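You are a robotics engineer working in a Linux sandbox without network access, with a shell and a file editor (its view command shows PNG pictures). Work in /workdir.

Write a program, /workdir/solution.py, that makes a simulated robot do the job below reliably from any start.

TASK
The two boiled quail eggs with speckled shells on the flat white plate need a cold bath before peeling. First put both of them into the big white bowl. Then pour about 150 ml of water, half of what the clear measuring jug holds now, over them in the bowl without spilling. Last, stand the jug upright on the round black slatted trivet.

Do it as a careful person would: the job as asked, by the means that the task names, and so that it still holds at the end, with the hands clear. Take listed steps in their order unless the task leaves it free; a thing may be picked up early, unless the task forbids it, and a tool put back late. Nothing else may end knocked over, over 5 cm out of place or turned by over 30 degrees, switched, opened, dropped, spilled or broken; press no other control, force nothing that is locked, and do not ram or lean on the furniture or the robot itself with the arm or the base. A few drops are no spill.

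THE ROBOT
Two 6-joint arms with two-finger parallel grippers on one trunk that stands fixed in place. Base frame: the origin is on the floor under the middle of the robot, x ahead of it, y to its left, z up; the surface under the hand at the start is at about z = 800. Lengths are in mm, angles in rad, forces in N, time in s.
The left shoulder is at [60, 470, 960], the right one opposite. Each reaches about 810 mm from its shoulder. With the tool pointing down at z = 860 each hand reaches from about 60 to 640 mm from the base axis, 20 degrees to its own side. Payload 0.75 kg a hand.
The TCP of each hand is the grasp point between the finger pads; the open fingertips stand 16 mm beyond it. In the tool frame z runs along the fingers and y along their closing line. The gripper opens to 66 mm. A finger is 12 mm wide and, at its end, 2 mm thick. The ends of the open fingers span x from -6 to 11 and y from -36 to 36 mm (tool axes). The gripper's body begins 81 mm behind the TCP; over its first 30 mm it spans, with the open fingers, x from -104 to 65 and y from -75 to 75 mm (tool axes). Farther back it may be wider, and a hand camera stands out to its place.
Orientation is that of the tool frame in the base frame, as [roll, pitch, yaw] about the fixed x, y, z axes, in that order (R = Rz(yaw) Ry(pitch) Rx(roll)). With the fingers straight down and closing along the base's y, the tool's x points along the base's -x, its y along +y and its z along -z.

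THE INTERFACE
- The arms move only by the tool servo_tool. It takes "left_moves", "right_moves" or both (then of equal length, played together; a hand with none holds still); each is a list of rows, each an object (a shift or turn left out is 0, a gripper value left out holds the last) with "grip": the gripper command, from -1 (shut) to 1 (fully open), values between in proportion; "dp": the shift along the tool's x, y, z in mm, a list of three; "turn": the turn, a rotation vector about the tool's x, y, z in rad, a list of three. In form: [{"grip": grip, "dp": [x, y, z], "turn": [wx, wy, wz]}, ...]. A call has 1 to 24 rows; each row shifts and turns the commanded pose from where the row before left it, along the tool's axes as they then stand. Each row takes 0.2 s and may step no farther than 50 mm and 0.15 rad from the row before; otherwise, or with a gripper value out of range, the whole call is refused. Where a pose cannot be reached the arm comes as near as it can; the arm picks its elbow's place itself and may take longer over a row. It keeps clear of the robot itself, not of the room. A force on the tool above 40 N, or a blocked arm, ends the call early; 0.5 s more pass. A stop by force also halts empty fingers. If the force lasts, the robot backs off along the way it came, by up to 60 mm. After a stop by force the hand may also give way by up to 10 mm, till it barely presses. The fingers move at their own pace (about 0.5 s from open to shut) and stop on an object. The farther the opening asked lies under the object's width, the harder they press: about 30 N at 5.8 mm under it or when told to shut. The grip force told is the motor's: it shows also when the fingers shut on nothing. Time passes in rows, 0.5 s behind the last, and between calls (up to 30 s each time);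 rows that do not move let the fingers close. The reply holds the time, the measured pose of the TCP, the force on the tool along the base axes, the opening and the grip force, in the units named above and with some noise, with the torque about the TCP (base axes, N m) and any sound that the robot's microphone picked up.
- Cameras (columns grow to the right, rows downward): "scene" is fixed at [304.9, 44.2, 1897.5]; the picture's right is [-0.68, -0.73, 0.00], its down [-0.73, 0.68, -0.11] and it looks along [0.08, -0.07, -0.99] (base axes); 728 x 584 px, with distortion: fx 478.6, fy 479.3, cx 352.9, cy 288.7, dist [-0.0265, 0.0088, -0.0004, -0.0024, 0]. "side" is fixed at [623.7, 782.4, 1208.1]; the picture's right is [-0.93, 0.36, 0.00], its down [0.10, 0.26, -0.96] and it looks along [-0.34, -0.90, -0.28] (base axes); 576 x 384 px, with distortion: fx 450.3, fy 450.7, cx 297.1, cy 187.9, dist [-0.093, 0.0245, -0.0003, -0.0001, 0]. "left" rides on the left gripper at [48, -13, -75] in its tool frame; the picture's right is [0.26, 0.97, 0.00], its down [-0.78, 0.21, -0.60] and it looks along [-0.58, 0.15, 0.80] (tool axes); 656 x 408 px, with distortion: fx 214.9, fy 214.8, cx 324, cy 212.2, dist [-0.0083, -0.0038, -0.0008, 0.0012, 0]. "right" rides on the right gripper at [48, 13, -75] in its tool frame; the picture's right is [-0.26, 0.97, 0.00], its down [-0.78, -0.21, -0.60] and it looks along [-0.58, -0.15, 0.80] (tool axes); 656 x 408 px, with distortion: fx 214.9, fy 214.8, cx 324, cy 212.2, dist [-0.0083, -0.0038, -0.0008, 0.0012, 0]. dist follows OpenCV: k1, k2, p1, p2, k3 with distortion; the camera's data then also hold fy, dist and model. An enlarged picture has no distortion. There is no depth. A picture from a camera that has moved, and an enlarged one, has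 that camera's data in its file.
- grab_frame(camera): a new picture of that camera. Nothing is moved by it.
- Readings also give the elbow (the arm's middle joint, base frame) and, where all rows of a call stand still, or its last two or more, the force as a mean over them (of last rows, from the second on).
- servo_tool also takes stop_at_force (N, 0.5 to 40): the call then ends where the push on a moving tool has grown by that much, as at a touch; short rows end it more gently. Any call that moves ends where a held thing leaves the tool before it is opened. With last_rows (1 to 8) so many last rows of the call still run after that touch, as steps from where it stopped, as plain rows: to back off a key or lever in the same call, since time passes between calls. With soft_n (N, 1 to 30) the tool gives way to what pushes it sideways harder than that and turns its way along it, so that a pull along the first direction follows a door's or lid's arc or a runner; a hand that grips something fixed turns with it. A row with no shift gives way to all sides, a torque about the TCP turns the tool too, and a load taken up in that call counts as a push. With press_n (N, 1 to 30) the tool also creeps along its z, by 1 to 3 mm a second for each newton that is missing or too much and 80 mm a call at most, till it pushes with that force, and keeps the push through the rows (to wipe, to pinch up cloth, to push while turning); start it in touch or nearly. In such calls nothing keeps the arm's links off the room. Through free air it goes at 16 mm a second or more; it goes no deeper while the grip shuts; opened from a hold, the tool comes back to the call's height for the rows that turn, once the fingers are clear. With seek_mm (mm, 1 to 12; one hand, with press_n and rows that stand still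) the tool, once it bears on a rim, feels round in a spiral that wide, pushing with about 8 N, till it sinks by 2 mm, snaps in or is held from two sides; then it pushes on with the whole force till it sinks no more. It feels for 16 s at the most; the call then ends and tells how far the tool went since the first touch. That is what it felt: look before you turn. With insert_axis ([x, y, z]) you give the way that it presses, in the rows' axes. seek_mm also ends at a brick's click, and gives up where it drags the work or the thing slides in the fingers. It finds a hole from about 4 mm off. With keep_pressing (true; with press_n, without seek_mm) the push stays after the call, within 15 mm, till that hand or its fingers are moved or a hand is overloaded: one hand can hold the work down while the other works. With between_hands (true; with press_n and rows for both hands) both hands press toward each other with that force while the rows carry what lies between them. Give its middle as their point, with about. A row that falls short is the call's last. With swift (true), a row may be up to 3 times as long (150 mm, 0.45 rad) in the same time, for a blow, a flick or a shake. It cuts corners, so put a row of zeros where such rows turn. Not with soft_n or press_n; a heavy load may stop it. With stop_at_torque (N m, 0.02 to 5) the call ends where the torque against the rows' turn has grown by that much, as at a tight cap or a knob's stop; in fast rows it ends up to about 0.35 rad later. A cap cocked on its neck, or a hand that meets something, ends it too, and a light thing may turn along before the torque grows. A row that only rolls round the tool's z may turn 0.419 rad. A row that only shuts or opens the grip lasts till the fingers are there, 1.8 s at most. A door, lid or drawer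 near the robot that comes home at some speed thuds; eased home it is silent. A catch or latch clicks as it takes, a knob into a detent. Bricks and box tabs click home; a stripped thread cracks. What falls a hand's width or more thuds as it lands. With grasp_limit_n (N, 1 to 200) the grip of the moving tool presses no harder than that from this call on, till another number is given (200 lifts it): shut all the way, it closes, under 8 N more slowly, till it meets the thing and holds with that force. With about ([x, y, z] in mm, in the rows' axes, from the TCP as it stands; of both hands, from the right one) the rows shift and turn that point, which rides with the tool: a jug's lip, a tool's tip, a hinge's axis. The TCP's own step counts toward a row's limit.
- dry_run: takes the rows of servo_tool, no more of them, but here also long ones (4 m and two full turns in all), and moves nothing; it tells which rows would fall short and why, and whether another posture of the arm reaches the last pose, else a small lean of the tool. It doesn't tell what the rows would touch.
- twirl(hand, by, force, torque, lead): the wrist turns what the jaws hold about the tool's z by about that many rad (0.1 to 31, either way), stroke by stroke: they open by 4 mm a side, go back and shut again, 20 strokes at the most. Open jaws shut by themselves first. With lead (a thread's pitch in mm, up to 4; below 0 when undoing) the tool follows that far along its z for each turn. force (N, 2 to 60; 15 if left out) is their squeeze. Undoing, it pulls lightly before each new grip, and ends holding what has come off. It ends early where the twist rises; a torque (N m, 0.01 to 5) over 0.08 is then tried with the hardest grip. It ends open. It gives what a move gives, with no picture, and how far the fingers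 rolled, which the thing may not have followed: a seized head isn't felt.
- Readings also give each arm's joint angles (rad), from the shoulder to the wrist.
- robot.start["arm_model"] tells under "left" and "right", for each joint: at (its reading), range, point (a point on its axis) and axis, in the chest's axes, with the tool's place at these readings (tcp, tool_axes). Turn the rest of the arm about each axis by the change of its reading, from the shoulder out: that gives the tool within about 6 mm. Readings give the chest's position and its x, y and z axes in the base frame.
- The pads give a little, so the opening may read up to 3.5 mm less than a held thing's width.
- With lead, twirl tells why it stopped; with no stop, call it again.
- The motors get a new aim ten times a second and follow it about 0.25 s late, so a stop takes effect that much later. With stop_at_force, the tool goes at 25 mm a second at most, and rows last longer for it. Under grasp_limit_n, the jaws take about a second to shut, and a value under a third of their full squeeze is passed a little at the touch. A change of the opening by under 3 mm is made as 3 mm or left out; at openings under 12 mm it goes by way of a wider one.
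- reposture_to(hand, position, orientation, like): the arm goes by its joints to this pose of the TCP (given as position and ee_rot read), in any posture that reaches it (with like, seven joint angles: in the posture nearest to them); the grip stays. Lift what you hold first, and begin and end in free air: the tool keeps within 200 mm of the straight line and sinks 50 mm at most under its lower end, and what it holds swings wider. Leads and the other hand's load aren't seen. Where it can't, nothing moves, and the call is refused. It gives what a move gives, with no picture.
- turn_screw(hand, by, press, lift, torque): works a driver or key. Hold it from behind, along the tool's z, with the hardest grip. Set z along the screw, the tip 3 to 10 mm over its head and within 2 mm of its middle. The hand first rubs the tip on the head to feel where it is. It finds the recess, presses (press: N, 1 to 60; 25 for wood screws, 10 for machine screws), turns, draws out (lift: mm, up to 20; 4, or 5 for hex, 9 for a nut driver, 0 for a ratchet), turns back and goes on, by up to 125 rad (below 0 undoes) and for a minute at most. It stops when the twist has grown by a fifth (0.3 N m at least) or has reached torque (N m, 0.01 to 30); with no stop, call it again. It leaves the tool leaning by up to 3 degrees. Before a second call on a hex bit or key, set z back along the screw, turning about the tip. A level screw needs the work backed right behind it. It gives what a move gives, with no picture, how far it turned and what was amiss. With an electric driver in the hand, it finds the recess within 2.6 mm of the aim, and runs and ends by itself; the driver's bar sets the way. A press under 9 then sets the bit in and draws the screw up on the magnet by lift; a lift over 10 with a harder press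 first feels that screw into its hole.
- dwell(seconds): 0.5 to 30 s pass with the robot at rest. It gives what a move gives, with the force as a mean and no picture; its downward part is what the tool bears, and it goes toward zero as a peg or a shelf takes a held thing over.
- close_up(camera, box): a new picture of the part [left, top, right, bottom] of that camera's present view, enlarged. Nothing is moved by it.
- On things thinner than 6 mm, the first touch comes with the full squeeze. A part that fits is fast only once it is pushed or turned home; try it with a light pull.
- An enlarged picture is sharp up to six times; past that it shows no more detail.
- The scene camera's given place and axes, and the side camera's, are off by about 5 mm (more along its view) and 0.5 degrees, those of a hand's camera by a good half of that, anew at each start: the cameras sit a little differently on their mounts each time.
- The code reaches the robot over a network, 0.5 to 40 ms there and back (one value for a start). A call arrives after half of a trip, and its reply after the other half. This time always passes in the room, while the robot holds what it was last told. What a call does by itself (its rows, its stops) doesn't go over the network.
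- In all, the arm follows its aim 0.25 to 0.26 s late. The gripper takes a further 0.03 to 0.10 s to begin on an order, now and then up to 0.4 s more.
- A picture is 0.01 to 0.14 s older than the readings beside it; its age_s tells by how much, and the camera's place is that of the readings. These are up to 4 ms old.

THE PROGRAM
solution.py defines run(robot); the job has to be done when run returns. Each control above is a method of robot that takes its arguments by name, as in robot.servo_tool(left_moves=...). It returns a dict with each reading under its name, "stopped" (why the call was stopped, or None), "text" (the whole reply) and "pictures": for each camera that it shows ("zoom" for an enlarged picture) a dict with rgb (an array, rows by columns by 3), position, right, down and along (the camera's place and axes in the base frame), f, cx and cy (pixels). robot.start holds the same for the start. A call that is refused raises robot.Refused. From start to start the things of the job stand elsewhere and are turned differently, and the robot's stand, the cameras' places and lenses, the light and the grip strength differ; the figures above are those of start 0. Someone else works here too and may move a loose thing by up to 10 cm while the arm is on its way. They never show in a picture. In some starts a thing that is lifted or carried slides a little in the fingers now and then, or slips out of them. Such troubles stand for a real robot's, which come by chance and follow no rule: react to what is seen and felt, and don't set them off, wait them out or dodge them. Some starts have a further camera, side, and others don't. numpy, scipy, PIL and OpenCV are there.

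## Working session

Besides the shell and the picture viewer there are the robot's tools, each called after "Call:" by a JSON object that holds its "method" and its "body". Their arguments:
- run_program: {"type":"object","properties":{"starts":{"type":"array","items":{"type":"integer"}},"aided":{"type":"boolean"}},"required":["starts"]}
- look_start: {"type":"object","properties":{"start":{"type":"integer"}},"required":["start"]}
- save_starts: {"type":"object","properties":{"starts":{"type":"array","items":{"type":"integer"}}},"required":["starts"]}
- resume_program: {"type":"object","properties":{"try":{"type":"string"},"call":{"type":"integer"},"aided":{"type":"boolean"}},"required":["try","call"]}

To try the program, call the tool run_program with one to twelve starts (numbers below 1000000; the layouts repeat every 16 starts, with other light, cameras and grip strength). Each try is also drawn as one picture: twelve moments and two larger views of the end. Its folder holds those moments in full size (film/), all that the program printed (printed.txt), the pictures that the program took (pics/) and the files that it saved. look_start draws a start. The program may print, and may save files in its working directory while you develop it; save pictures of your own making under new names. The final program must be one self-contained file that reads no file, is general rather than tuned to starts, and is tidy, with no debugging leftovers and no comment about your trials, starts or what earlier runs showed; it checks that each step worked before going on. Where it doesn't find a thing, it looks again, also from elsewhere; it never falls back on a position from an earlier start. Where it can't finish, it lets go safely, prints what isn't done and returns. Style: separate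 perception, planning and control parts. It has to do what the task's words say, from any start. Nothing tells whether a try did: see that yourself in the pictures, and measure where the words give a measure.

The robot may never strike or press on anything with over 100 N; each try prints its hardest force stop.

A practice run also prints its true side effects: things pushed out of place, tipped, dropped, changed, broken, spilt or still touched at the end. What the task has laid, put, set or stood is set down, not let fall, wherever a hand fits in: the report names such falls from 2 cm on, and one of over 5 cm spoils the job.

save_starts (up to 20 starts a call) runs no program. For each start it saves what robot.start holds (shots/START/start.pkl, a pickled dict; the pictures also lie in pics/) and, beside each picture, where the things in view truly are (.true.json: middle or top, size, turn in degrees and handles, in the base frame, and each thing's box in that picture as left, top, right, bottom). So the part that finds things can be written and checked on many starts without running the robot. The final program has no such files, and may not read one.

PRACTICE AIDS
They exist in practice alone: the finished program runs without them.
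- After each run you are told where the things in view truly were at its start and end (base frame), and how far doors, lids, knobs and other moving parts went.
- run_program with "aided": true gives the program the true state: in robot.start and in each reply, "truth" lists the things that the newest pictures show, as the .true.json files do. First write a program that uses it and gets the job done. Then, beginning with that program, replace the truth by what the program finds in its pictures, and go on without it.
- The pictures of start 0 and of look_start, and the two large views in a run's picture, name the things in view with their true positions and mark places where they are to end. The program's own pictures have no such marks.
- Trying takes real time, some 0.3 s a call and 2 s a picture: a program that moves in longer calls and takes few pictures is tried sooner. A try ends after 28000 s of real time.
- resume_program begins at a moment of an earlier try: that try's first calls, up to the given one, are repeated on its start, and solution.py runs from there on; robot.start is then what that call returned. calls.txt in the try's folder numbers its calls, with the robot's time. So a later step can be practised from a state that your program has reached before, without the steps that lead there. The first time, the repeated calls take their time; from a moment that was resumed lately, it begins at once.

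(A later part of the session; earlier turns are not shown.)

```bash
cd /workdir/dev; sed -n 1,420p src/20_perception.py
```

```text
# ---------------------------------------------------------------------------------------------
# Perception
# ---------------------------------------------------------------------------------------------

WORK_MIDDLE, WORK_HALF = np.array([520.0, 0.0, 0.0]), (330, 680)


class View:
    """A picture and its camera. What is hidden or outside the picture reads as NaN."""

    def __init__(self, picture):
        self.rgb = np.array(picture['rgb'], np.float32)
        self.eye = np.array(picture['position'], float)
        u, _, vt = np.linalg.svd(np.array([picture[k] for k in ('right', 'down', 'along')], float).T)
        self.axes = u @ vt
        self.focal = np.array([picture['f'], picture.get('fy', picture['f'])], float)
        self.middle = np.array([picture['cx'], picture['cy']], float)
        self.dist = picture.get('dist', np.zeros(5))
        self.size = np.array(self.rgb.shape[1::-1])

    @property
    def tone(self):
        return np.log(self.rgb.mean(2) + 10)

    @property
    def yellow(self):
        return np.log(self.rgb[..., :2].mean(2) + 20) - np.log(self.rgb[..., 2] + 20)

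    @property
    def cyan(self):
        return np.log(self.rgb[..., 1:].mean(2) + 20) - np.log(self.rgb[..., 0] + 20)

    def project(self, points):
        local = (points - self.eye) @ self.axes
        flat = local[..., :2] / np.maximum(local[..., 2:], 1.0)
        x, y = flat[..., 0], flat[..., 1]
        k1, k2, p1, p2, k3 = self.dist
        r2 = np.minimum(x * x + y * y, 4.0)
        gain = 1 + r2 * (k1 + r2 * (k2 + r2 * k3))
        bent = np.stack([x * gain + 2 * p1 * x * y + p2 * (r2 + 2 * x * x),
                         y * gain + 2 * p2 * x * y + p1 * (r2 + 2 * y * y)], -1)
        return bent * self.focal + self.middle

    @property
    def frame(self):
        return pose(self.eye, self.axes)

    def place(self, frame):
        self.eye, self.axes = frame[:3, 3], frame[:3, :3]

    def pixels_per_mm(self, point):
        return self.focal[0] / ((point - self.eye) @ self.axes[:, 2])

    def box_around(self, points):
        """The part of the picture that holds the points, in the picture's own proportions."""
        pixels = self.project(points)
        low, high = pixels.min(0), pixels.max(0)
        half = min(((high - low) / self.size).max(), 1.0) * self.size / 2
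        middle = np.clip((low + high) / 2, half, self.size - half)
        return [int(v) for v in (*(middle - half), *(middle + half))]

    def hide(self, points):
        """Blanks out the convex body that has these corners."""
        hull = cv2.convexHull(np.clip(self.project(points), -1e4, 1e4).astype(np.int32))
        mask = cv2.fillConvexPoly(np.zeros(self.rgb.shape[:2], np.uint8), hull, 1)
        grow = 2 * int(self.focal[0] / 45) + 1
        self.rgb[cv2.dilate(mask, np.ones((grow, grow), np.uint8)) > 0] = np.nan


def sample(image, pixels):
    return map_coordinates(image, [pixels[..., 1], pixels[..., 0]], order=1, cval=np.nan)


def blur(image, sigma):
    return cv2.GaussianBlur(image, (0, 0), max(sigma, 0.3))


class Chart:
    """A level plane as it looks from straight above, on a grid in mm."""

    def __init__(self, view, image, centre, half, step):
        xs, ys = (np.arange(-h, h + step / 2, step) for h in np.broadcast_to(half, 2))
        self.step = step
        self.points = centre + np.stack([*np.meshgrid(xs, ys, indexing='ij'), np.zeros((len(xs), len(ys)))], -1)
        self.image = sample(blur(image, 0.4 * step * view.pixels_per_mm(centre)), view.project(self.points))

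    def rings(self, radii, rate, count=60):
        """For each cell the mean, over all directions, of `rate` of the values found at those distances."""
        pad = int(max(radii) / self.step) + 2
        wide = np.pad(self.image, pad, constant_values=np.nan)
        rows, columns = self.image.shape
        total = np.zeros_like(self.image)
        for way in direction(angles(count))[:, :2]:
            cells = pad + np.rint(np.outer(radii, way) / self.step).astype(int)
            total += np.nan_to_num(rate(*(wide[i:i + rows, j:j + columns] for i, j in cells)))
        return total / count

    def peaks(self, score, apart, count):
        """The best places as (score, point), no two of them nearer than `apart`."""
        score, found = np.nan_to_num(score, nan=-np.inf), []
        for _ in range(count):
            cell = np.unravel_index(score.argmax(), score.shape)
            found.append((score[cell], self.points[cell]))
            score = np.where(span(self.points, self.points[cell]) < apart, -np.inf, score)
        return found


def brighter_inside(limit):
    return lambda inner, outer: np.clip((inner - outer) / limit, -0.5, 1)


def bright_line(limit):
    return lambda inner, middle, outer: np.clip((middle - np.maximum(inner, outer)) / limit, -0.3, 1)


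def normals_of(pixels):
    """Unit normals of a curve in a picture; outward for one that runs anticlockwise as seen from above."""
    along = np.gradient(pixels, axis=0)
    return np.stack([-along[:, 1], along[:, 0]], -1) / (np.linalg.norm(along, axis=-1, keepdims=True) + 1e-9)


def balanced(kernel):
    """The kernel with its positive and its negative part each scaled to a sum of one."""
    return kernel / np.where(kernel > 0, kernel[kernel > 0].sum(), -kernel[kernel < 0].sum())


TAPS = np.linspace(-3, 3, 19)
EDGE_KERNELS = {'drop': balanced(-TAPS * np.exp(-TAPS ** 2 / 2)), 'line': balanced((1 - TAPS ** 2) * np.exp(-TAPS ** 2 / 2))}


def trace(image, pixels, reach, width, kind):
    """Looks across a curve for a 'drop' in brightness or a bright 'line'.

    Gives the best place by each point, the curve's normal there and the contrast (NaN where hidden).
    """
    normals = normals_of(pixels)
    step = width / 3
    offsets = np.arange(-int(reach / step) - 9, int(reach / step) + 10) * step
    profile = sample(image, pixels[:, None] + offsets[:, None] * normals[:, None])
    response = correlate1d(profile, EDGE_KERNELS[kind], axis=1)[:, 9:-9]
    best = np.nan_to_num(response, nan=-np.inf).argmax(1)
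    contrast = np.where(np.isnan(response[:, response.shape[1] // 2]), np.nan, response[np.arange(len(best)), best])
    return pixels + offsets[9 + best, None] * normals, normals, contrast


@dataclass
class Fit:
    """A fitted shape: its parameters and, curve by curve, how many points it has, has in view and has on an edge."""
    values: np.ndarray
    points: np.ndarray
    seen: np.ndarray
    hits: np.ndarray

    def in_view(self):
        return self.seen.sum() / self.points.sum()

    def matched(self, curves=slice(None)):
        return self.hits[curves].sum() / max(self.seen[curves].sum(), 1)


def fit_curves(view, curves, kinds, start, spread, reaches, width, contrast):
    """Fits the parameters of `curves`, which gives curves in space, to edges of the given kinds in a picture.

    `spread` is how far each parameter may stray; `reaches` (how far to look, pass by pass) and `width`
    (the blur of an edge) are in mm.
    """
    start, spread = np.array(start, float), np.array(spread, float)
    values, scale = start, view.pixels_per_mm(curves(start)[0].mean(0))
    width, tone = max(width * scale, 0.8), view.tone
    for reach in reaches:
        traces = [trace(tone, view.project(curve), reach * scale, width, kind) for curve, kind in zip(curves(values), kinds)]
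        found, normals, strength = (np.concatenate(part) for part in zip(*traces))
        good, slack = strength > contrast, max(reach * scale / 6, width / 2)

        def misses(trial):
            return good * np.nan_to_num(((view.project(np.vstack(curves(trial))) - found) * normals).sum(1)) / slack

        def residuals(trial):
            miss = misses(trial)
            return np.r_[np.sign(miss) * np.sqrt(np.log1p(miss * miss)), (trial - start) / spread]

        values = least_squares(residuals, values, x_scale=spread, max_nfev=25).x
    points = np.array([len(part[0]) for part in traces])
    seen, hits = np.add.reduceat([np.isfinite(strength), good & (abs(misses(values)) < 2)], np.cumsum(points) - points, 1, int)
    return Fit(values, points, seen, hits)


def find_white_disc(view, radius, height, near=None):
    """The middle of the rim of a white dish, or None."""
    centre, half = (WORK_MIDDLE, WORK_HALF) if near is None else (near, radius + 150)
    chart = Chart(view, view.tone, at_height(centre, height), half, 3.0)
    white = np.nanpercentile(chart.image, 98)
    score = chart.rings([radius - 6, radius + 6], brighter_inside(0.4))
    for ring in (0.55, 0.85):
        score += chart.rings([ring * radius], lambda tone: np.clip(tone - white + 0.45, -0.5, 0.1), 24)
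    for _, point in chart.peaks(score, radius / 2, 2):
        fit = fit_curves(view, lambda v: [circle(point + v, radius)], ['drop'], (0, 0, 0), (20, 20, 6), (10, 5, 4), 2, 0.2)
        inside = sample(view.tone, view.project(circle(point, 0.8 * radius)))
        if fit.in_view() * fit.matched() > 0.4 and abs(fit.values[2]) < 30 and np.nanpercentile(inside, 65) > white - 0.4:
            return level_with(view, point + fit.values, height)
    return None


def level_with(view, point, height):
    """The point at that height which the camera sees in the same place."""
    return view.eye + (point - view.eye) * (height - view.eye[2]) / (point[2] - view.eye[2])


def find_cups(view):
    """The middles of the rims of the cups that stand about."""
    chart = Chart(view, np.log(view.rgb.max(2) + 10), at_height(WORK_MIDDLE, CUP_RIM), WORK_HALF, 2.5)
    score = chart.rings([CUP_RADIUS - 3, CUP_RADIUS + 6], brighter_inside(0.8))
    return [point for value, point in chart.peaks(score, 90, 4) if value > 0.55]


def slat_waves(chart):
    """The chart's fine detail times a wave of the slats' pitch, for each direction in turn."""
    filled = np.where(np.isnan(chart.image), np.nanmedian(chart.image), chart.image)
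    detail = np.clip(filled - blur(filled, 9 / chart.step), -0.2, 0.2)
    for way in direction(np.linspace(0, np.pi, 45, endpoint=False)):
        yield detail * np.exp(2j * np.pi * (chart.points @ way) / SLAT_PITCH)


def trivet_guesses(view):
    """Places with stripes of the trivet's pitch, the likeliest first."""
    chart = Chart(view, view.tone, at_height(WORK_MIDDLE, TRIVET_TOP), WORK_HALF, 3.0)
    score = np.max([np.hypot(blur(wave.real, 13), blur(wave.imag, 13)) for wave in slat_waves(chart)], axis=0)
    score[chart.points[..., 0] < STAND_FRONT + TRIVET_RADIUS] = 0
    return [point for value, point in chart.peaks(score, TRIVET_RADIUS, 3) if value > 0.012]


def fit_trivet(view, guess, reach=40):
    """The middle of the trivet's top from a close picture, by a ring with slats in it; or None."""
    chart = Chart(view, view.tone, guess, TRIVET_RADIUS + reach, 1.0)
    score = sum(chart.rings(TRIVET_RADIUS + np.array([-5, beside]), lambda ring, gap: np.clip((ring - gap) / 0.3, -0.3, 1), 90)
                for beside in (-12, 2))
    value, point = chart.peaks(score, 1, 1)[0]
    if value < 0.7:
        return None
    inside = Chart(view, view.tone, point, 76, 2.0)
    stripes = max(abs(wave[span(inside.points, point) < 76].mean()) for wave in slat_waves(inside))
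    return point if stripes > 0.018 else None


def jug_top_curves(jug):
    """The rim and the two sides of the handle's upper arm."""
    turn, arm = angles(150), np.linspace(-66, -88, 14)
    radius = JUG_RADIUS + SPOUT_LENGTH * np.exp(-(turn / 0.314) ** 2)
    sides = [np.outer(arm[::side], (1, 0, 0)) + (0, side * HANDLE_TOP_WIDTH / 2, HANDLE_TOP) for side in (1, -1)]
    return [transform(jug, curve) for curve in (radius[:, None] * direction(turn) + JUG_HEIGHT * UP, *sides)]


JUG_TOP_KINDS = ('line', 'drop', 'drop')


def jug_guesses(view, foot=COUNTER):
    """Places with a thin bright ring above a pale disc of water, as the middle of the jug's rim."""
    rim = Chart(view, view.tone, at_height(WORK_MIDDLE, foot + JUG_HEIGHT), WORK_HALF, 2.0)
    water = Chart(view, view.tone, at_height(WORK_MIDDLE, foot + 35), WORK_HALF, 2.0)
    disc = water.rings([46, 55], brighter_inside(0.15), 40)
    score = rim.rings(JUG_RADIUS + np.array([-4, 0, 4]), bright_line(0.08)) + 0.5 * cv2.dilate(disc, np.ones((7, 7), np.uint8))
    return [point for _, point in rim.peaks(score, 50, 5)]


def find_rim(view, guess, reach):
    """How clearly a close picture shows the jug's rim near the guess, and where its middle is."""
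    chart = Chart(view, view.tone, guess, JUG_RADIUS + reach + 5, 0.8)
    return chart.peaks(chart.rings(JUG_RADIUS + np.array([-2.4, 0, 2.4]), bright_line(0.08), 90), 1, 1)[0]


def fit_jug(view, guess):
    """The pose of an upright jug from a close picture, given roughly the middle of its rim; or None."""
    foot = find_rim(view, guess, 20)[1] - JUG_HEIGHT * UP
    tone, scale = view.tone, view.pixels_per_mm(guess)

    def evidence(yaw):
        curves = zip(jug_top_curves(pose(foot, rot('z', yaw))), JUG_TOP_KINDS, (0.8, 2.0, 2.0))
        return sum(np.nansum(np.clip(trace(tone, view.project(curve), near * scale, 0.7 * scale, kind)[2], 0, 0.08))
                   for curve, kind, near in curves)

    fit = fit_curves(view, lambda v: jug_top_curves(pose(foot + v[:3], rot('z', v[3]))), JUG_TOP_KINDS,
                     (0, 0, 0, max(angles(120), key=evidence)), (5, 5, 15, 0.2), (2.5, 1.5, 1.5), 0.7, 0.03)
    if fit.in_view() < 0.6 or fit.matched(0) < 0.55:
        return None
    rim = level_with(view, foot + fit.values[:3] + JUG_HEIGHT * UP, guess[2])
    return pose(rim - JUG_HEIGHT * UP, rot('z', fit.values[3]))


def loose_egg_guesses(view, near):
    """Small bright spots on the dark counter around a place."""
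    chart = Chart(view, view.tone, at_height(near, COUNTER + EGG_WIDTH / 2), 380, 2.5)
    score = chart.rings([6, 24], brighter_inside(0.6), 16)
    return [point for value, point in chart.peaks(score, 30, 6) if value > 0.5]


def find_eggs(view, middle, radius):
    """The eggs that lie within `radius` of `middle`, at its height: blobs that are yellower than a dish, or brighter than the counter."""
    chart = Chart(view, view.yellow, middle, radius + 25, 0.7)
    tone = Chart(view, view.tone, middle, radius + 25, 0.7).image
    inside = (span(chart.points, middle) < radius + 12) & np.isfinite(tone)
    if inside.sum() < 2000:
        return []
    ground, brightest = np.percentile(tone[inside], (40, 97))
    if middle[2] > COUNTER + EGG_WIDTH / 2 + 2:
        white = np.percentile(tone[inside], 75)
        tint = blur(chart.image - np.median(chart.image[inside & (tone > white - 0.3)]), 1.0)
        lit = inside & (tone > white - 1.1)
        mask = lit & (tint > max(0.05, 0.5 * np.nanpercentile(tint[lit], 100 - 100 * 500 / lit.sum())))
    else:
        mask = inside & (tone > ground + max(0.25, 0.4 * (brightest - ground)))
    mask = cv2.morphologyEx(mask.astype(np.uint8), cv2.MORPH_OPEN, np.ones((5, 5), np.uint8))
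    eggs = []
    for contour in cv2.findContours(mask, cv2.RETR_EXTERNAL, cv2.CHAIN_APPROX_NONE)[0]:
        body = cv2.fillConvexPoly(np.zeros_like(mask), cv2.convexHull(contour), 1) > 0
        eggs += eggs_in_blob(view, chart.points[body], chart.step)
    return eggs


def eggs_in_blob(view, points, step):
    """No egg, one egg or two that touch, from the cells of a blob."""
    centre = points.mean(0)
    sight = (centre - view.eye) / np.linalg.norm(centre - view.eye)
    share = len(points) * step ** 2 * abs(sight[2]) / (np.pi / 4 * EGG_LENGTH * EGG_WIDTH)
    slant = direction(bearing(sight))
    upright = (points - centre) - np.outer((points - centre) @ slant, slant) * (1 - abs(sight[2]))
    spreads, axes = np.linalg.eigh(np.cov(upright[:, :2].T) + 1e-3 * np.eye(2))
    if 1.5 < share < 2.8 and spreads[1] > 2 * spreads[0]:
        half = upright[:, :2] @ axes[:, 1] > 0
        return eggs_in_blob(view, points[half], step) + eggs_in_blob(view, points[~half], step)
    return [Egg(centre, bearing(axes[:, 1]))] if 0.45 < share < 1.5 and spreads[1] < 4 * spreads[0] else []


def water_in_bowl(view, bowl):
    """How much water a close picture shows in the bowl, by its bluish disc; None if the bowl is not in that place."""
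    fit = fit_curves(view, lambda v: [circle(bowl + v, BOWL_RADIUS)], ['drop'], (0, 0, 0), (8, 8, 15), (8, 5, 3, 3), 1.2, 0.2)
    middle = bowl + fit.values
    if fit.matched() < 0.3 or span(level_with(view, middle, BOWL_RIM), bowl) > 6:
        return None
    radii = np.arange(46, 96, 0.25)
    depth = BOWL_RIM - np.interp(radii, *np.transpose(BOWL_PROFILE))
    pixels = view.project(middle + radii[:, None] * direction(angles(180))[:, None] - depth[:, None] * UP)
    tone, cyan = sample(view.tone, pixels), sample(blur(view.cyan, 1.0), pixels)
    cyan = cyan[tone[:, radii > 60].min(1) > np.nanpercentile(tone, 90) - 0.9]
    if len(cyan) < 40:
        return None
    tint = np.median(cyan - cyan[:, -20:].mean(1, keepdims=True), axis=0)
    drop = tint[:-10] - tint[10:]
    peak = drop.argmax()
    if drop[peak] < 0.018:
        return 0.0
    near = slice(max(peak - 12, 0), peak + 13)
    edge = np.average(radii[5:-5][near], weights=np.maximum(drop[near] - drop[peak] / 2, 0))
    band, pool = np.interp([edge - 1.7, edge - 11], radii, tint)
    rippled = edge > 62.5 and band < 1.35 * pool
    return float(np.interp(edge + MENISCUS * rippled, *np.transpose(BOWL_CONTENT)))


HAND_SPREAD = np.array([15, 15, 12, 0.06, 0.06, 0.04])
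SEAT_SPREAD = np.array([2.5, 2, 3, 0.006, 0.006, 0.006])


def hand_error(values, tcp):
    """The motion from where a hand is thought to be to where it is: a shift and a turn about its TCP."""
    return shifted(turned_about(tcp, rotation(values[3:6])), values[:3])


def likely_shifts(view, curves, kinds, reach, count=4):
    """The shifts of the camera, up to `reach`, that best lay the curves on edges of the picture."""
    scale, tone, step = view.pixels_per_mm(curves[0].mean(0)), view.tone, reach / 9
    down, right = np.gradient(blur(tone, 0.7 * step * scale) * scale * step / 0.06)
    ridge = np.nan_to_num(np.clip((blur(tone, 0.7 * scale) - blur(tone, 2 * scale)) / 0.04, 0, 1))
    ridge = blur(cv2.dilate(ridge, np.ones((3, 3))), scale)
    shifts = step * np.array(list(itertools.product(range(-9, 10), range(-9, 10), range(-6, 7))))
    score = -0.004 * (shifts / step ** 2 * shifts).sum(1)
    for curve, kind in zip(curves, kinds):
        pixels, normals = view.project(curve[::2] - shifts[:, None]), normals_of(view.project(curve))[::2]
        drop = -sample(right, pixels) * normals[:, 0] - sample(down, pixels) * normals[:, 1]
        score += np.nansum(sample(ridge, pixels) if kind == 'line' else np.clip(drop, -0.3, 1), axis=1)
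    best = []
    for _ in range(count):
        best.append(shifts[score.argmax()])
        score[np.linalg.norm(shifts - best[-1], axis=1) < 3 * step] = -np.inf
    return best


def sight_dish(view, tcp, centre, radius):
    """The hand's error from its own picture of a white dish whose rim is known; or None."""
    rim = circle(centre, radius, 180)
    fits = [fit_curves(view, lambda v: [transform(np.linalg.inv(hand_error(v, tcp)), rim)], ['drop'],
                       (*shift, 0, 0, 0), HAND_SPREAD, (14, 8, 4, 3), 1.0, 0.25)
            for shift in likely_shifts(view, [rim], ['drop'], 45, 3)]
    fits = [fit for fit in fits if np.linalg.norm(fit.values[:3]) < 38 and np.linalg.norm(fit.values[3:]) < 0.14]
    fit = max(fits, key=lambda fit: fit.hits.sum(), default=None)
    return hand_error(fit.values, tcp) if fit and fit.in_view() > 0.3 and fit.matched() > 0.65 else None


def cone_outline(eye, low, high, count):
    """The left side, the right side and the near foot of an upright cone, given by (radius, height) at its ends."""
    radius, height = np.linspace(low, high, count).T[..., None]
    at_eye = low[0] + (high[0] - low[0]) * (eye[2] - low[1]) / (high[1] - low[1])
    half = np.arccos(np.clip(at_eye / np.hypot(*eye[:2]), -1, 1))
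    left, right = (radius * direction(bearing(eye) + side * half) + height * UP for side in (-1, 1))
    return left[::-1], right, low[0] * direction(bearing(eye) + np.linspace(-half, half, 2 * count)) + low[1] * UP


def jug_curves(jug, eye, level):
    """The edges that an upright jug shows to an eye nearby: those of its top, of the handle's bar and of the water."""
    eye = transform(np.linalg.inv(jug), eye)[0]
    bar, section = np.array([-HANDLE_RADIUS, 0, 0]), np.array([HANDLE_THICKNESS / 2, HANDLE_WIDTH / 2, 1])
    sides = [bar + section * side for side in cone_outline((eye - bar) / section, (1, HANDLE_END + 8), (1, 110), 24)[:2]]
    arc = np.linspace(-1, 1, 7)[:, None]
    end = bar + 4 * np.sin(arc) * direction(bearing(eye - bar) + np.pi / 2) + (HANDLE_END + 4 - 4 * np.cos(arc)) * UP
    handle = [curve - np.outer(curve[:, 2] - PINCH_HEIGHT, (0.05, 0, 0)) for curve in (*sides, end)]
    wall = cone_outline(eye, (JUG_FLOOR_RADIUS, JUG_FLOOR), (water_radius(level), level), 14)
    shores = [water_radius(level) * direction(bearing(eye) + turn) + level * UP
              for turn in (np.linspace(1.2, -1.2, 28), np.pi + np.linspace(-1.4, 1.4, 24))]
    return jug_top_curves(jug) + [transform(jug, curve) for curve in (*handle, *wall, *shores)]


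JUG_KINDS, HANDLE_CURVES = JUG_TOP_KINDS + 8 * ('drop',), slice(1, 6)
```

```bash
cd /workdir/dev; sed -n 420,470p src/20_perception.py; cat src/30_planning.py | sed -n 1,330p
```

```text
JUG_KINDS, HANDLE_CURVES = JUG_TOP_KINDS + 8 * ('drop',), slice(1, 6)


def sight_jug(view, tcp, jug, level, afresh):
    """The hand's error and the water's level from the hand's picture of the jug; or None.

    Unless it is asked to search afresh, it takes the error to be small.
    """
    def curves(values):
        return jug_curves(np.linalg.inv(hand_error(values, tcp)) @ jug, view.eye, values[6])

    shifts = likely_shifts(view, jug_curves(jug, view.eye, level), JUG_KINDS, 27) if afresh else [np.zeros(3)]
    spread = np.r_[HAND_SPREAD / (2 if afresh else 10), 3]
    fit = max((fit_curves(view, curves, JUG_KINDS, (*shift, 0, 0, 0, level), spread, (6, 4, 3, 2, 2), 0.8, 0.04)
               for shift in shifts), key=lambda fit: fit.hits.sum())
    if fit.in_view() < 0.25 or fit.matched() < 0.45 or fit.matched(HANDLE_CURVES) < 0.28:
        return None
    return hand_error(fit.values, tcp), fit.values[6]


def finger_outline(opening):
    """The edges that the fingertips show to the hand's camera, in the tool frame."""
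    edges = [np.linspace((14.0, 13.6, -12), (8.8, 3.2, 13), 20), np.linspace((6, 0.3, 16.4), (-2, 0.2, 15.7), 6),
             np.linspace((-2.6, 0.5, 13), (-16.2, 4.2, -25), 20)]
    return [((edge + (0, opening / 2, 0)) * (1, side, 1))[::-side] for side in (-1, 1) for edge in edges]


def sight_fingers(view, opening):
    """The error of a camera's place in the tool frame, from its picture of the open fingers; or None."""
    edges, kinds = finger_outline(opening), 6 * ['drop']
    fit = max((fit_curves(view, lambda v: [transform(np.linalg.inv(hand_error(v, view.eye)), edge) for edge in edges],
                          kinds, (*shift, 0, 0, 0), SEAT_SPREAD, (2.5, 1.5, 1.2), 0.5, 0.12)
               for shift in likely_shifts(view, edges, kinds, 9)), key=lambda fit: fit.hits.sum())
    return hand_error(fit.values, view.eye) if fit.matched() > 0.9 else None


def finger_points(opening, side):
    """Points on one finger's edges in the tool frame."""
    sections = ((16, 6, 0, 2), (0, 11, 1, 10), (-20, 19, 3, 20), (-40, 27, 5, 27), (-60, 24, 6, 28), (-80, 20, 6, 28))
    return np.array([(2 + x, side * (opening / 2 + y), z)
                     for z, width, inner, outer in sections for x in (-width, width) for y in (inner, outer)], float)


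# ---------------------------------------------------------------------------------------------
# Planning
# ---------------------------------------------------------------------------------------------

def wrist_of(poses):
    return poses[..., :3, 3] - HAND_LENGTH * poses[..., :3, 2]


def joints_for(hand, poses):
    """Joint angles for each pose, elbow up and wrist bent forward; out of reach the arm is straight."""
    wrist = wrist_of(poses) - SHOULDERS[hand]
    reach = np.linalg.norm(wrist, axis=-1)

    def corner(a, b, opposite):
        return np.arccos(np.clip((a * a + b * b - opposite * opposite) / (2 * a * b), -1, 1))

    waist = bearing(wrist)
    shoulder = np.arccos(wrist[..., 2] / reach) - corner(UPPER_ARM, reach, FOREARM) - ELBOW_BEND
    elbow = np.pi - corner(UPPER_ARM, FOREARM, reach) + ELBOW_BEND
    forearm = rot('z', waist) @ rot('y', shoulder + elbow - np.pi / 2)
    m = np.swapaxes(forearm, -1, -2) @ poses[..., :3, :3] @ rot('y', -np.pi / 2)
    return np.stack([waist, shoulder, elbow, np.arctan2(m[..., 1, 0], -m[..., 2, 0]),
                     np.arccos(np.clip(m[..., 0, 0], -1, 1)), np.arctan2(m[..., 0, 1], m[..., 0, 2])], -1)


def within_reach(hand, frame, reach=FULL_REACH):
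    """The pose, drawn toward the shoulder if the wrist would be farther from it than `reach`."""
    wrist = wrist_of(frame) - SHOULDERS[hand]
    return shifted(frame, wrist * min(0.0, reach / np.linalg.norm(wrist) - 1))


def elbow_for(hand, joints):
    lean = joints[..., 1:2] + ELBOW_BEND
    return SHOULDERS[hand] + UPPER_ARM * (np.sin(lean) * direction(joints[..., 0]) + np.cos(lean) * UP)


def pose_for(hand, joints):
    forearm = rot('z', joints[0]) @ rot('y', joints[1] + joints[2] - np.pi / 2)
    axes = forearm @ rot('x', joints[3]) @ rot('y', joints[4]) @ rot('x', joints[5]) @ rot('y', np.pi / 2)
    return pose(elbow_for(hand, joints) + FOREARM * forearm[:, 0] + HAND_LENGTH * axes[:, 2], axes)


def arm_balls(hand, poses):
    """Centres and radii of balls that cover the wrist, the forearm and the upper arm."""
    wrist, elbow = wrist_of(poses), elbow_for(hand, joints_for(hand, poses))
    chains = [(poses[:, :3, 3] - 125 * poses[:, :3, 2], wrist, 3), (wrist, elbow, 7), (elbow, SHOULDERS[hand], 6)]
    centres = np.stack([a + t * (b - a) for a, b, n in chains for t in np.arange(n) / n], 1)
    return centres, np.full(centres.shape[1], 34.0)


def hand_points(hand, opening):
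    """Points on the gripper's surface in the tool frame."""
    side = 1 if hand == 'right' else -1
    grid = itertools.product
    rail = [*grid((-20, 0, 20), np.linspace(-75, 75, 9), [-81]), *grid((-32, 32), np.linspace(-75, 75, 9), (-92, -104))]
    camera = [(x, 13 * side + y, z) for (x, z), y in grid([(44, -84), (58, -71), (66, -84), (52, -96)], (-12, 12))]
    mount = [(x, y, z) for (x, z), y in grid([(-97, -100), (-104, -124), (-78, -108), (-58, -116), (-64, -142)], (-22, 0, 22))]
    return np.vstack([finger_points(opening, -1), finger_points(opening, 1), rail, camera, mount])


def jug_points():
    """Points on the jug's surface in its own frame."""
    rings = [circle(h * UP, np.interp(h, [0, JUG_HEIGHT], [JUG_BASE_RADIUS, JUG_RADIUS]), 16)
             for h in np.linspace(0, JUG_HEIGHT, 6)]
    handle = list(itertools.product([-HANDLE_RADIUS - 5], (-11, 11), (35, 60, 85, 110, 130)))
    return np.vstack([*rings, handle, LIP])


@dataclass
class Solid:
    """A thing that is round or square as seen from above, with its outline as (distance from the axis, height)."""
    axis: np.ndarray
    profile: list
    square: bool = False


def post(axis, radius, top, square=False):
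    return Solid(axis, [(0, top), (radius, top), (radius + 1, COUNTER)], square)


def obstacles(world, with_jug=True):
    things = [Solid(world.bowl, BOWL_PROFILE), Solid(world.plate, PLATE_PROFILE)]
    things += [post(cup, CUP_RADIUS + 1, CUP_RIM + 2) for cup in world.cups]
    if world.bowl is not None and world.plate is not None:
        things += [post(world.middle + place, half, top, square=True) for place, half, top in FITTINGS]
    if with_jug and world.jug is not None:
        foot, top = world.jug[:3, 3], world.jug[2, 3] + JUG_HEIGHT
        things += [post(foot, JUG_RADIUS + SPOUT_LENGTH, top), post(foot - 82 * world.jug[:3, 0], 22, top - 8)]
    return [thing for thing in things if thing.axis is not None]


def gap_to(points, things):
    """For each point, the distance to the nearest of the things; below zero inside one."""
    gap = np.full(points.shape[:-1], np.inf)
    for thing in things:
        corners = np.array(thing.profile, float)
        radius = abs(points - thing.axis)[..., :2].max(-1) if thing.square else span(points, thing.axis)
        near = (radius < corners[-1, 0] + 80) & (points[..., 2] < corners[:, 1].max() + 80)
        flat = np.stack([radius[near], points[..., 2][near]], -1)[:, None]
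        start, edge = corners[:-1], np.diff(corners, axis=0)
        along = np.clip(((flat - start) * edge).sum(-1) / (edge * edge).sum(-1), 0, 1)
        distance = np.linalg.norm(flat - start - along[..., None] * edge, axis=-1).min(-1)
        inside = flat[:, 0, 1] < np.interp(flat[:, 0, 0], *corners.T, right=-np.inf)
        gap[near] = np.minimum(gap[near], np.where(inside, -distance, distance))
    return gap


def clearance(hand, poses, carried, things):
    """The least distance of the arm, and of points `carried` in its tool frame, from the things and the robot."""
    points = transform(poses, carried)
    balls, radii = arm_balls(hand, poses)
    stand = np.maximum(points[..., 0] - STAND_FRONT, points[..., 2] - STAND_TOP)
    bases = [post(shoulder, 85, 1010) for shoulder in SHOULDERS.values()]
    bases.append(post(park_pose(OTHER_HAND[hand])[:3, 3], 125, 1400))
    upper_arm = np.linalg.norm(points[:, :, None] - balls[:, None, -6:], axis=-1) - 45
    return min(gap_to(points, things + bases).min(), (gap_to(balls, things) - radii).min(), stand.min(), upper_arm.min())


def strain(hand, poses):
    """0 for a way on which the arm is at ease, more near its limits, infinite past them."""
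    poses = np.asarray(poses)
    joints = joints_for(hand, poses)
    reach = np.linalg.norm(wrist_of(poses) - SHOULDERS[hand], axis=-1)
    margins = [(592 - reach.max()) / 40, (1.17 - joints[:, 1].max()) / 0.1, (2.95 - joints[:, 2].max()) / 0.25,
               (joints[:, 4].min() - 0.2) / 0.3, (2.12 - joints[:, 4].max()) / 0.15,
               (2.95 - abs(joints[:, [3, 5]]).max()) / 0.3, (2.4 - abs(joints[:, 0]).max()) / 0.3]
    if len(poses) > 1 and abs(np.diff(joints, axis=0)).max() > 1.5:
        return np.inf
    return sum(shortfall(margin) for margin in margins)


def overload(hand, poses, payload, weight, strength):
    """Cost of raising the shoulder, along a way, against more than its strength; `payload` is in the tool frame."""
    poses = np.asarray(poses)
    joints = joints_for(hand, poses)
    places = (elbow_for(hand, joints), wrist_of(poses), poses[:, :3, 3], transform(poses, payload)[:, 0])
    levers = [((place - SHOULDERS[hand]) * direction(joints[:, 0])).sum(-1) / 1000 for place in places]
    excess = np.maximum(np.dot((*ARM_WEIGHTS, weight), levers) - strength, 0)
    return 30 * np.maximum(-np.diff(joints[:, 1]), 0) @ excess[1:]


def shortfall(margin):
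    return np.inf if margin < 0 else (1 - min(margin, 1)) ** 2


def way_cost(hand, poses, carried, things, least=6.0):
    cost = strain(hand, poses)
    if np.isfinite(cost):
        cost += 2 * shortfall((clearance(hand, np.asarray(poses), carried, things) - least) / 22)
    return cost


def cheapest(options):
    """The (cost, choice) pairs that can be done, the best first."""
    return sorted((option for option in options if np.isfinite(option[0])), key=lambda option: option[0])


def park_pose(hand):
    """Folded back out of the overhead camera's way; the hand's camera has the robot's stand behind the fingers."""
    side = 1 if hand == 'right' else -1
    return pose(at_height(SHOULDERS[hand] + 290 * direction(1.66 * side), 1130), pointing_down(2.86 * side))


def lookout_poses(hand):
    """Poses from which a hand's camera overlooks its side of the counter."""
    headings = np.array([0.3, 0.75, 1.2]) * (1 if hand == 'right' else -1)
    return [pose(at_height(SHOULDERS[hand] + 380 * direction(heading), 1100), pointing_down(heading, 0.1)) for heading in headings]


def joint_way(hand, start, goal, carried, things):
    """Poses of an even move of all joints, arched upward as far as the things below need; or None."""
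    first, last = joints_for(hand, np.array([start, goal]))
    least = min(25, clearance(hand, np.array([start, goal]), carried, things) - 1)
    count = int(max(abs(last - first) / (0.07, 0.07, 0.07, 0.12, 0.1, 0.12))) + 3
    for arch in (0.0, 0.15, 0.3, 0.5):
        poses = [pose_for(hand, first + t * (last - first) - np.sin(np.pi * t) * arch * np.eye(6)[1])
                 for t in np.linspace(0, 1, count)[1:]]
        if clearance(hand, np.array(poses), carried, things) >= least:
            return poses
    return None


EGG_IN_TOOL = np.array([2.0, 0.0, 8.5])
EGG_OPENING, EGG_RELEASE, EGG_SQUEEZE = 44.0, 38.0, 5.0
EGG_CARRY_HEIGHT = 950.0


def egg_pose(centre, heading, pitch, spin=0.0):
    axes = pointing_down(heading, pitch) @ rot('z', spin)
    return pose(centre - axes @ EGG_IN_TOOL, axes)


def over(frame, height):
    return shifted(frame, (height - frame[2, 3]) * UP)


def look_from(hand, low, rim):
    """The pose, above `low` or nearer to a dish, from which the hand's camera takes in the dish's rim."""
    place = at_height(nearer_to(low[:3, 3], rim, 50), max(EGG_CARRY_HEIGHT, rim[2] + 115))
    return within_reach(hand, pose(place, low[:3, :3]), EASY_REACH + 8)


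def egg_way_cost(world, hand, low, opening, others):
    """Cost of going straight down to a pose at which the fingertips are just above what an egg lies on."""
    if not np.isfinite(strain(hand, [low])):
        return np.inf
    high = within_reach(hand, over(low, EGG_CARRY_HEIGHT), EASY_REACH)
    poses, points = np.array([high, *line(high, low, 40)]), hand_points(hand, opening)
    tips = points[:, 2] > -1
    cost = way_cost(hand, poses, points[~tips], obstacles(world), least=7)
    gap = gap_to(transform(low, points[tips]), obstacles(world)).min()
    nearest = gap_to(transform(low, points), [post(egg.centre, 16, egg.centre[2] + 12) for egg in others]).min()
    return cost + 2 * shortfall((gap + 6) / 10) + 2 * shortfall((nearest + 3) / 14)


def egg_pick_options(world, hand, egg):
    """Ways to pinch an egg across its width, as (heading, pitch)."""
    others = [other for other in world.eggs if other is not egg]
    options = []
    for flip, skew, pitch in itertools.product((0, np.pi), (0, -0.3, 0.3, -0.6, 0.6), (0, -0.25, 0.25, 0.38, 0.5)):
        heading = egg.yaw + flip + skew
        low = egg_pose(egg.centre, heading, pitch)
        cost = egg_way_cost(world, hand, low, EGG_OPENING, others) + 0.6 * world.doubt(hand, low)
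        options.append((cost + 3 * skew ** 2 + 2 * abs(pitch), (heading, pitch)))
    return cheapest(options)


def egg_place_options(world, hand):
    """Poses at which a held egg lies on the bowl's floor, beside the middle and clear of an egg already there.

    A bowl at the edge of the reach calls for a finer search, with the hand spun and the egg just above the floor.
    """
    others = [egg for egg in world.eggs if world.in_bowl(egg)]
    middle = at_height(world.bowl, BOWL_FLOOR + EGG_WIDTH / 2)
    outward = bearing(middle - SHOULDERS[hand])

    def option(side, radius, turn, pitch, spin, gap):
        spot = middle + radius * direction(outward + side) + gap * UP
        low = egg_pose(spot, outward + turn, pitch, spin)
        cost = 2 * shortfall((min((span(spot, egg.centre) for egg in others), default=np.inf) - 28) / 16)
        cost += egg_way_cost(world, hand, low, EGG_RELEASE, others) if np.isfinite(cost) else 0
        return cost + 0.3 * abs(turn) + pitch + 0.2 * abs(np.cos(side)) + 0.3 * abs(spin) + gap / 10, low

    plain = itertools.product(angles(8), [23], (0, -0.5, 0.5), (0, 0.25, 0.45, 0.6), [0], [0])
    fine = itertools.product(angles(12), (20, 32), [0], (0.15, 0.25, 0.35, 0.45, 0.55), (0, -0.7, 0.7), (0, 7))
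    options = cheapest(itertools.starmap(option, plain))
    return options if options and options[0][0] < 1.5 else cheapest([*options, *itertools.starmap(option, fine)])


def relay_spots(world):
    """Where an egg can lie on the way, as (price, centre): on the plate or, if need be, on the counter beside it."""
    beside = [spot for gap in (48, 85) for spot in circle(at_height(world.plate, COUNTER + EGG_WIDTH / 2), PLATE_RADIUS + gap, 24)]
    return ([(0.0, spot) for spot in circle(at_height(world.plate, PLATE_FLOOR + EGG_WIDTH / 2), 42, 12)]
            + [(2.0, spot) for spot in beside if spot[0] < world.middle[0] + 60 and world.is_free(spot, 40)])


def egg_relay_options(world, hand):
    """Poses at which a hand can lay an egg down so that the other hand can take it to the bowl."""
    other = OTHER_HAND[hand]
    options = []
    for place_cost, _ in egg_place_options(world, other)[:1]:
        for price, spot in relay_spots(world):
            yaw = bearing(spot - SHOULDERS[other])
            for pick_cost, _ in egg_pick_options(world, other, Egg(spot, yaw))[:1]:
                for low in (egg_pose(spot, heading, 0.0) for heading in (yaw, yaw + np.pi)):
                    cost = egg_way_cost(world, hand, low, EGG_RELEASE, world.eggs)
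                    options.append((price + place_cost + pick_cost + cost, low))
    return cheapest(options)


@dataclass
class EggMove:
    """Which hand takes which egg how and, if it can't reach the bowl, where it leaves the egg for the other hand."""
    hand: str
    egg: Egg
    heading: float
    pitch: float
    relay: np.ndarray = None


def plan_egg(world, relay_price=2.5):
    """The easiest next move of an egg toward the bowl; or None."""
    picks = [(cost, EggMove(hand, egg, *pick)) for hand in SHOULDERS for egg in world.eggs if not world.in_bowl(egg)
             for cost, pick in egg_pick_options(world, hand, egg)[:1]]
    places = {hand: egg_place_options(world, hand)[:1] for hand in SHOULDERS}
    options = cheapest((cost + more, move) for cost, move in picks for more, _ in places[move.hand])
    if not options or options[0][0] > relay_price:
        for cost, move in picks:
            rest = replace(world, eggs=[egg for egg in world.eggs if egg is not move.egg])
            options += [(cost + more + relay_price, replace(move, relay=low)) for more, low in egg_relay_options(rest, move.hand)[:1]]
    return cheapest(options)[0][1] if options else None


@dataclass(frozen=True)
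class HandleGrasp:
    """A pinch across the thickness of the jug's handle, from one side and slantwise from above."""
    hand: str
    side: int
    pitch: float
    skew: float = 0.0
    flip: bool = True

    OPENING = 28.0

    def in_jug(self, sag=0.0):
        """The tool's pose in the jug's frame, when the jug has sagged by `sag` toward its spout."""
        axes = pointing_down(self.side * np.pi / 2 + self.skew, self.pitch) @ rot('z', np.pi * self.flip)
        return pose(np.array([-HANDLE_RADIUS, 0, PINCH_HEIGHT]) - 2 * axes[:, 2], rot('y', -sag) @ axes)

    def approach(self, jug):
        """The poses above the jug, at the start of the last stretch, and at the pinch."""
        pinch = jug @ self.in_jug()
        ready = shifted(pinch, -62 * pinch[:3, 2])
        return [shifted(ready, (50 if self.flip else 90) * UP), ready, pinch]

    def viewpoint(self, world):
        """Where to look at the jug from; a camera under the fingers needs a little more distance, if there is room."""
        above = self.approach(world.jug)[0]
        away = 55 * UP - 70 * direction(bearing(above[:3, 2]))
        for share in () if self.flip else (1.0, 0.6):
            way = line(above, shifted(above, share * away))
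            if way_cost(self.hand, way, hand_points(self.hand, self.OPENING), obstacles(world)) < 1.5:
                return way[-1]
        return above

    def price(self):
        return abs(self.pitch - 0.98) * 3 + abs(self.skew) * 6

    def effort(self, poses, filling, strength):
        """Cost to the shoulder of taking the jug through the poses."""
```

```bash
cd /workdir/dev; cat src/30_planning.py | sed -n 330,540p
```

```text
        """Cost to the shoulder of taking the jug through the poses."""
        middle = transform(np.linalg.inv(self.in_jug(SAG)), 45 * UP)
        return overload(self.hand, poses, middle, JUG_WEIGHT[filling], strength)

    def load(self, sag):
        """Points of the gripper and of the jug in it, in the tool frame."""
        return np.vstack([hand_points(self.hand, HANDLE_THICKNESS), transform(np.linalg.inv(self.in_jug(sag)), jug_points())])


SAG = 0.09
CARRY_HEIGHT = 935.0
DRY_TILT, STEEPEST_TILT, POURED_PER_RAD = 0.9, 1.36, 1000.0
HANDLE_GRASPS = [HandleGrasp(*choice) for choice in
                 itertools.product(SHOULDERS, (-1, 1), (0.87, 0.96, 1.08), (0.0, -0.12, 0.12), (False, True))]


def pouring_pose(target, heading, tilt):
    """The jug's pose at a tilt, with its lip just short of the target and its wall clear of the bowl's rim."""
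    slope = tilt + 0.14
    height = BOWL_RIM + 36 * np.cos(tilt) ** 0.5 + min(146 * np.cos(slope), 100 / np.tan(slope))
    axes = rot('z', heading) @ rot('y', tilt)
    return pose(at_height(target - 20 * direction(heading), height) - axes @ LIP, axes)


def swing(hand, start, goal, long_way=False):
    """Poses that carry a jug upright from `start` to `goal`; it rises early and sinks late."""
    shoulder = SHOULDERS[hand]
    a, b = wrist_of(start) - shoulder, wrist_of(goal) - shoulder
    waist = wrap(bearing(b) - bearing(a))
    change = goal[:3, :3] @ start[:3, :3].T
    spin = wrap(bearing(change[:, 0]) - waist)
    spin = waist + spin - long_way * np.sign(spin) * 2 * np.pi
    rest = rotation_vector(start[:3, :3].T @ rot('z', -spin) @ goal[:3, :3])
    count = int(max(np.linalg.norm(b - a) / 25, abs(spin) / 0.12)) + 2
    poses = []
    for t in np.linspace(0, 1, count):
        axes = rot('z', t * spin) @ start[:3, :3] @ rotation(t * rest)
        rise = t ** 4 if b[2] < a[2] else 1 - (1 - t) ** 4
        radius = (1 - t) * np.hypot(*a[:2]) + t * np.hypot(*b[:2])
        wrist = shoulder + radius * direction(bearing(a) + t * waist) + (a[2] + rise * (b[2] - a[2])) * UP
        poses.append(pose(wrist + HAND_LENGTH * axes[:, 2], axes))
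    return poses


def carry_way(world, grasp, start, goal):
    """The better way round for a held jug, as (cost, poses)."""
    things, load = obstacles(world, with_jug=False), grasp.load(SAG)
    for long_way in (False, True):
        poses = swing(grasp.hand, start, goal, long_way)
        cost = way_cost(grasp.hand, poses, load, things, least=10)
        if np.isfinite(cost):
            return 0.3 * cost + 0.01 * len(poses), poses
    return np.inf, None


def lifted(grasp, jug, height=CARRY_HEIGHT):
    return shifted(jug, (height - jug[2, 3]) * UP) @ grasp.in_jug(SAG)


def rest_cost(world, grasp, jug, height, taking):
    """Cost of taking the jug from a pose, or leaving it there, by way of a height straight above it."""
    above, ready, pinch = grasp.approach(jug)
    away = above if taking else shifted(ready, 40 * UP)
    empty = [away, *line(away, ready, 45), *line(ready, pinch, 20)]
    loaded = [pinch, *line(pinch, lifted(grasp, jug, height), 45)]
    if not np.isfinite(strain(grasp.hand, empty + loaded)):
        return np.inf
    things = obstacles(world, with_jug=False)
    return max(way_cost(grasp.hand, empty, hand_points(grasp.hand, grasp.OPENING), things),
               way_cost(grasp.hand, loaded, grasp.load(0), things))


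def pour_options(world, grasp, eye, strength):
    """Headings from which the jug can be tipped over the bowl while the water stays in view of `eye`."""
    things, load, held = obstacles(world, with_jug=False), grasp.load(SAG), grasp.in_jug(SAG)
    shore = circle(at_height(world.bowl, BOWL_FLOOR + 15), 70, 24)
    options = []
    for heading in angles(24):
        poses = np.array([pouring_pose(world.bowl, heading, tilt) @ held for tilt in np.linspace(0, 1.35, 10)])
        cost = way_cost(grasp.hand, poses, load, things, least=8)
        if np.isfinite(cost):
            balls, radii = arm_balls(grasp.hand, poses[-2:-1])
            gripper = transform(poses[-2], hand_points(grasp.hand, HANDLE_THICKNESS))
            seen = in_sight(eye, shore, np.vstack([balls[0], gripper]), np.r_[radii, np.full(len(gripper), 14.0)])
            cost += grasp.effort(poses, 'full', strength) + grasp.effort(poses[::-1], 'half', strength)
            options.append((cost + 3 * shortfall((seen.mean() - 0.35) / 0.55), heading))
    return cheapest(options)


def in_sight(eye, points, centres, radii):
    """Which of the points are not hidden from the eye by any of the balls."""
    rays = points - eye
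    rays /= np.linalg.norm(rays, axis=-1, keepdims=True)
    return (np.linalg.norm(np.cross((centres - eye)[None], rays[:, None]), axis=-1) > radii).all(1)


def trivet_options(world, grasp):
    """Poses on the trivet at which the jug can be left, each with the height to come in at."""
    inward = direction(bearing(SHOULDERS[grasp.hand] - world.trivet))
    options = []
    for yaw, offset in itertools.product(angles(36), (0.0, 16.0)):
        jug = pose(world.trivet + offset * inward, rot('z', yaw))
        if np.isfinite(strain(grasp.hand, [jug @ grasp.in_jug()])):
            for height, price in ((CARRY_HEIGHT, 0.0), (TRIVET_TOP + 55, 0.1)):
                options.append((rest_cost(world, grasp, jug, height, False) + price + offset / 25, (jug, height)))
    return cheapest(options)


def stopping_places(world):
    """Where the jug can be stood down on the way: where it is, and on the free counter between there and the bowl."""
    here = world.jug[:3, 3]
    turns = bearing(here - world.bowl) + np.array([-0.2, 0.0, 0.2])
    beside = at_height(world.bowl, COUNTER) + (BOWL_RADIUS + JUG_RADIUS + 28) * direction(turns)
    return [here] + [place for place in beside
                     if 30 < span(place, here) < 160 and place[0] < here[0] + 20 and world.is_free(place, JUG_RADIUS)]


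@dataclass
class Leg:
    """One spell of holding the jug: how it is held, the heading to pour at (or None) and where it is left."""
    grasp: HandleGrasp
    heading: float
    rest: np.ndarray
    height: float


class JugPlanner:
    """Finds the way to pour and to bring the jug to the trivet.

    Where no one grasp serves for all of it, the jug is turned and stood down on the way for a new grasp.
    Each search gives (cost, leg), and `full` tells whether the water is still to be poured.
    """
    NONE, STOP_PRICE = (np.inf, None), 2.2

    def __init__(self, world, eye, strength):
        self.world, self.strength = world, strength
        self.stops = [pose(place, rot('z', yaw)) for place in stopping_places(world) for yaw in angles(24)]
        self.pours = cache(lambda grasp: pour_options(world, grasp, eye, strength)[:8])
        self.trivet_rests = cache(lambda grasp: trivet_options(world, grasp))
        self.after_stop = cache(lambda stop, full: self.take(self.stops[stop], full, self.to_trivet, 8.0)[0])

    def plan(self, full):
        """The next leg for a jug that stands."""
        return self.with_stop_if_need_be(self.take(self.world.jug, full, self.to_trivet, np.inf),
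                                         lambda bound: self.take(self.world.jug, full, self.to_stop, bound))

    def plan_on(self, grasp, start, full):
        """The rest of the leg for a jug that is held."""
        return self.with_stop_if_need_be(self.to_trivet(grasp, start, full, np.inf),
                                         lambda bound: self.to_stop(grasp, start, full, bound))

    def with_stop_if_need_be(self, direct, search):
        return direct if direct[0] < self.STOP_PRICE + 1 else min(direct, search(direct[0]), key=lambda found: found[0])

    def take(self, jug, full, onward, bound):
        best = self.NONE
        for cost, grasp in cheapest((rest_cost(self.world, grasp, jug, CARRY_HEIGHT, True) + grasp.price(), grasp)
                                    for grasp in HANDLE_GRASPS):
            pinch, top = jug @ grasp.in_jug(), lifted(grasp, jug)
            cost += self.effort(grasp, line(pinch, top), full) + 1.2 * self.world.doubt(grasp.hand, pinch)
            if cost < bound - 0.3:
                more, leg = onward(grasp, top, full, bound - cost)
                if cost + more < bound:
                    best, bound = (cost + more, leg), cost + more
        return best

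    def to_trivet(self, grasp, start, full, bound):
        return self.route(grasp, start, full, full, self.trivet_rests(grasp), bound)

    def to_stop(self, grasp, start, full, bound):
        best = self.NONE
        costs = cheapest((rest_cost(self.world, grasp, stop, CARRY_HEIGHT, False) + self.STOP_PRICE
                          + span(stop[:3, 3], self.world.jug[:3, 3]) / 200, index) for index, stop in enumerate(self.stops))
        for pour in (True, False) if full else (False,):
            if not pour or self.pours(grasp):
                rests = cheapest((cost + self.after_stop(index, full and not pour), (self.stops[index], CARRY_HEIGHT))
                                 for cost, index in costs if cost < bound - 0.5)
                best = min(best, self.route(grasp, start, full, pour, rests, bound), key=lambda found: found[0])
                bound = min(bound, best[0])
        return best

    def route(self, grasp, start, full, pour, rests, bound):
        """The best way under `bound` from the tool pose `start`, by a pour if asked, to one of the rests."""
        best = self.NONE
        if not rests or rests[0][0] >= bound:
            return best
        for cost, heading in self.pours(grasp) if pour else [(0.0, None)]:
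            via = start
            if pour and cost + rests[0][0] < bound:
                via = pouring_pose(self.world.bowl, heading, 0.0) @ grasp.in_jug(SAG)
                cost += self.carrying(grasp, start, via, full)
            for price, (rest, height) in rests[:30]:
                if cost + price >= bound - 0.2:
                    break
                total = cost + price + self.carrying(grasp, via, lifted(grasp, rest, height), full and not pour)
                if total < bound:
                    best, bound = (total, Leg(grasp, heading, rest, height)), total
        return best

    def carrying(self, grasp, start, goal, full):
        cost, poses = carry_way(self.world, grasp, start, goal)
        return cost + self.effort(grasp, poses, full) if poses else cost

    def effort(self, grasp, poses, full):
        return grasp.effort(poses, 'full' if full else 'half', self.strength)
```

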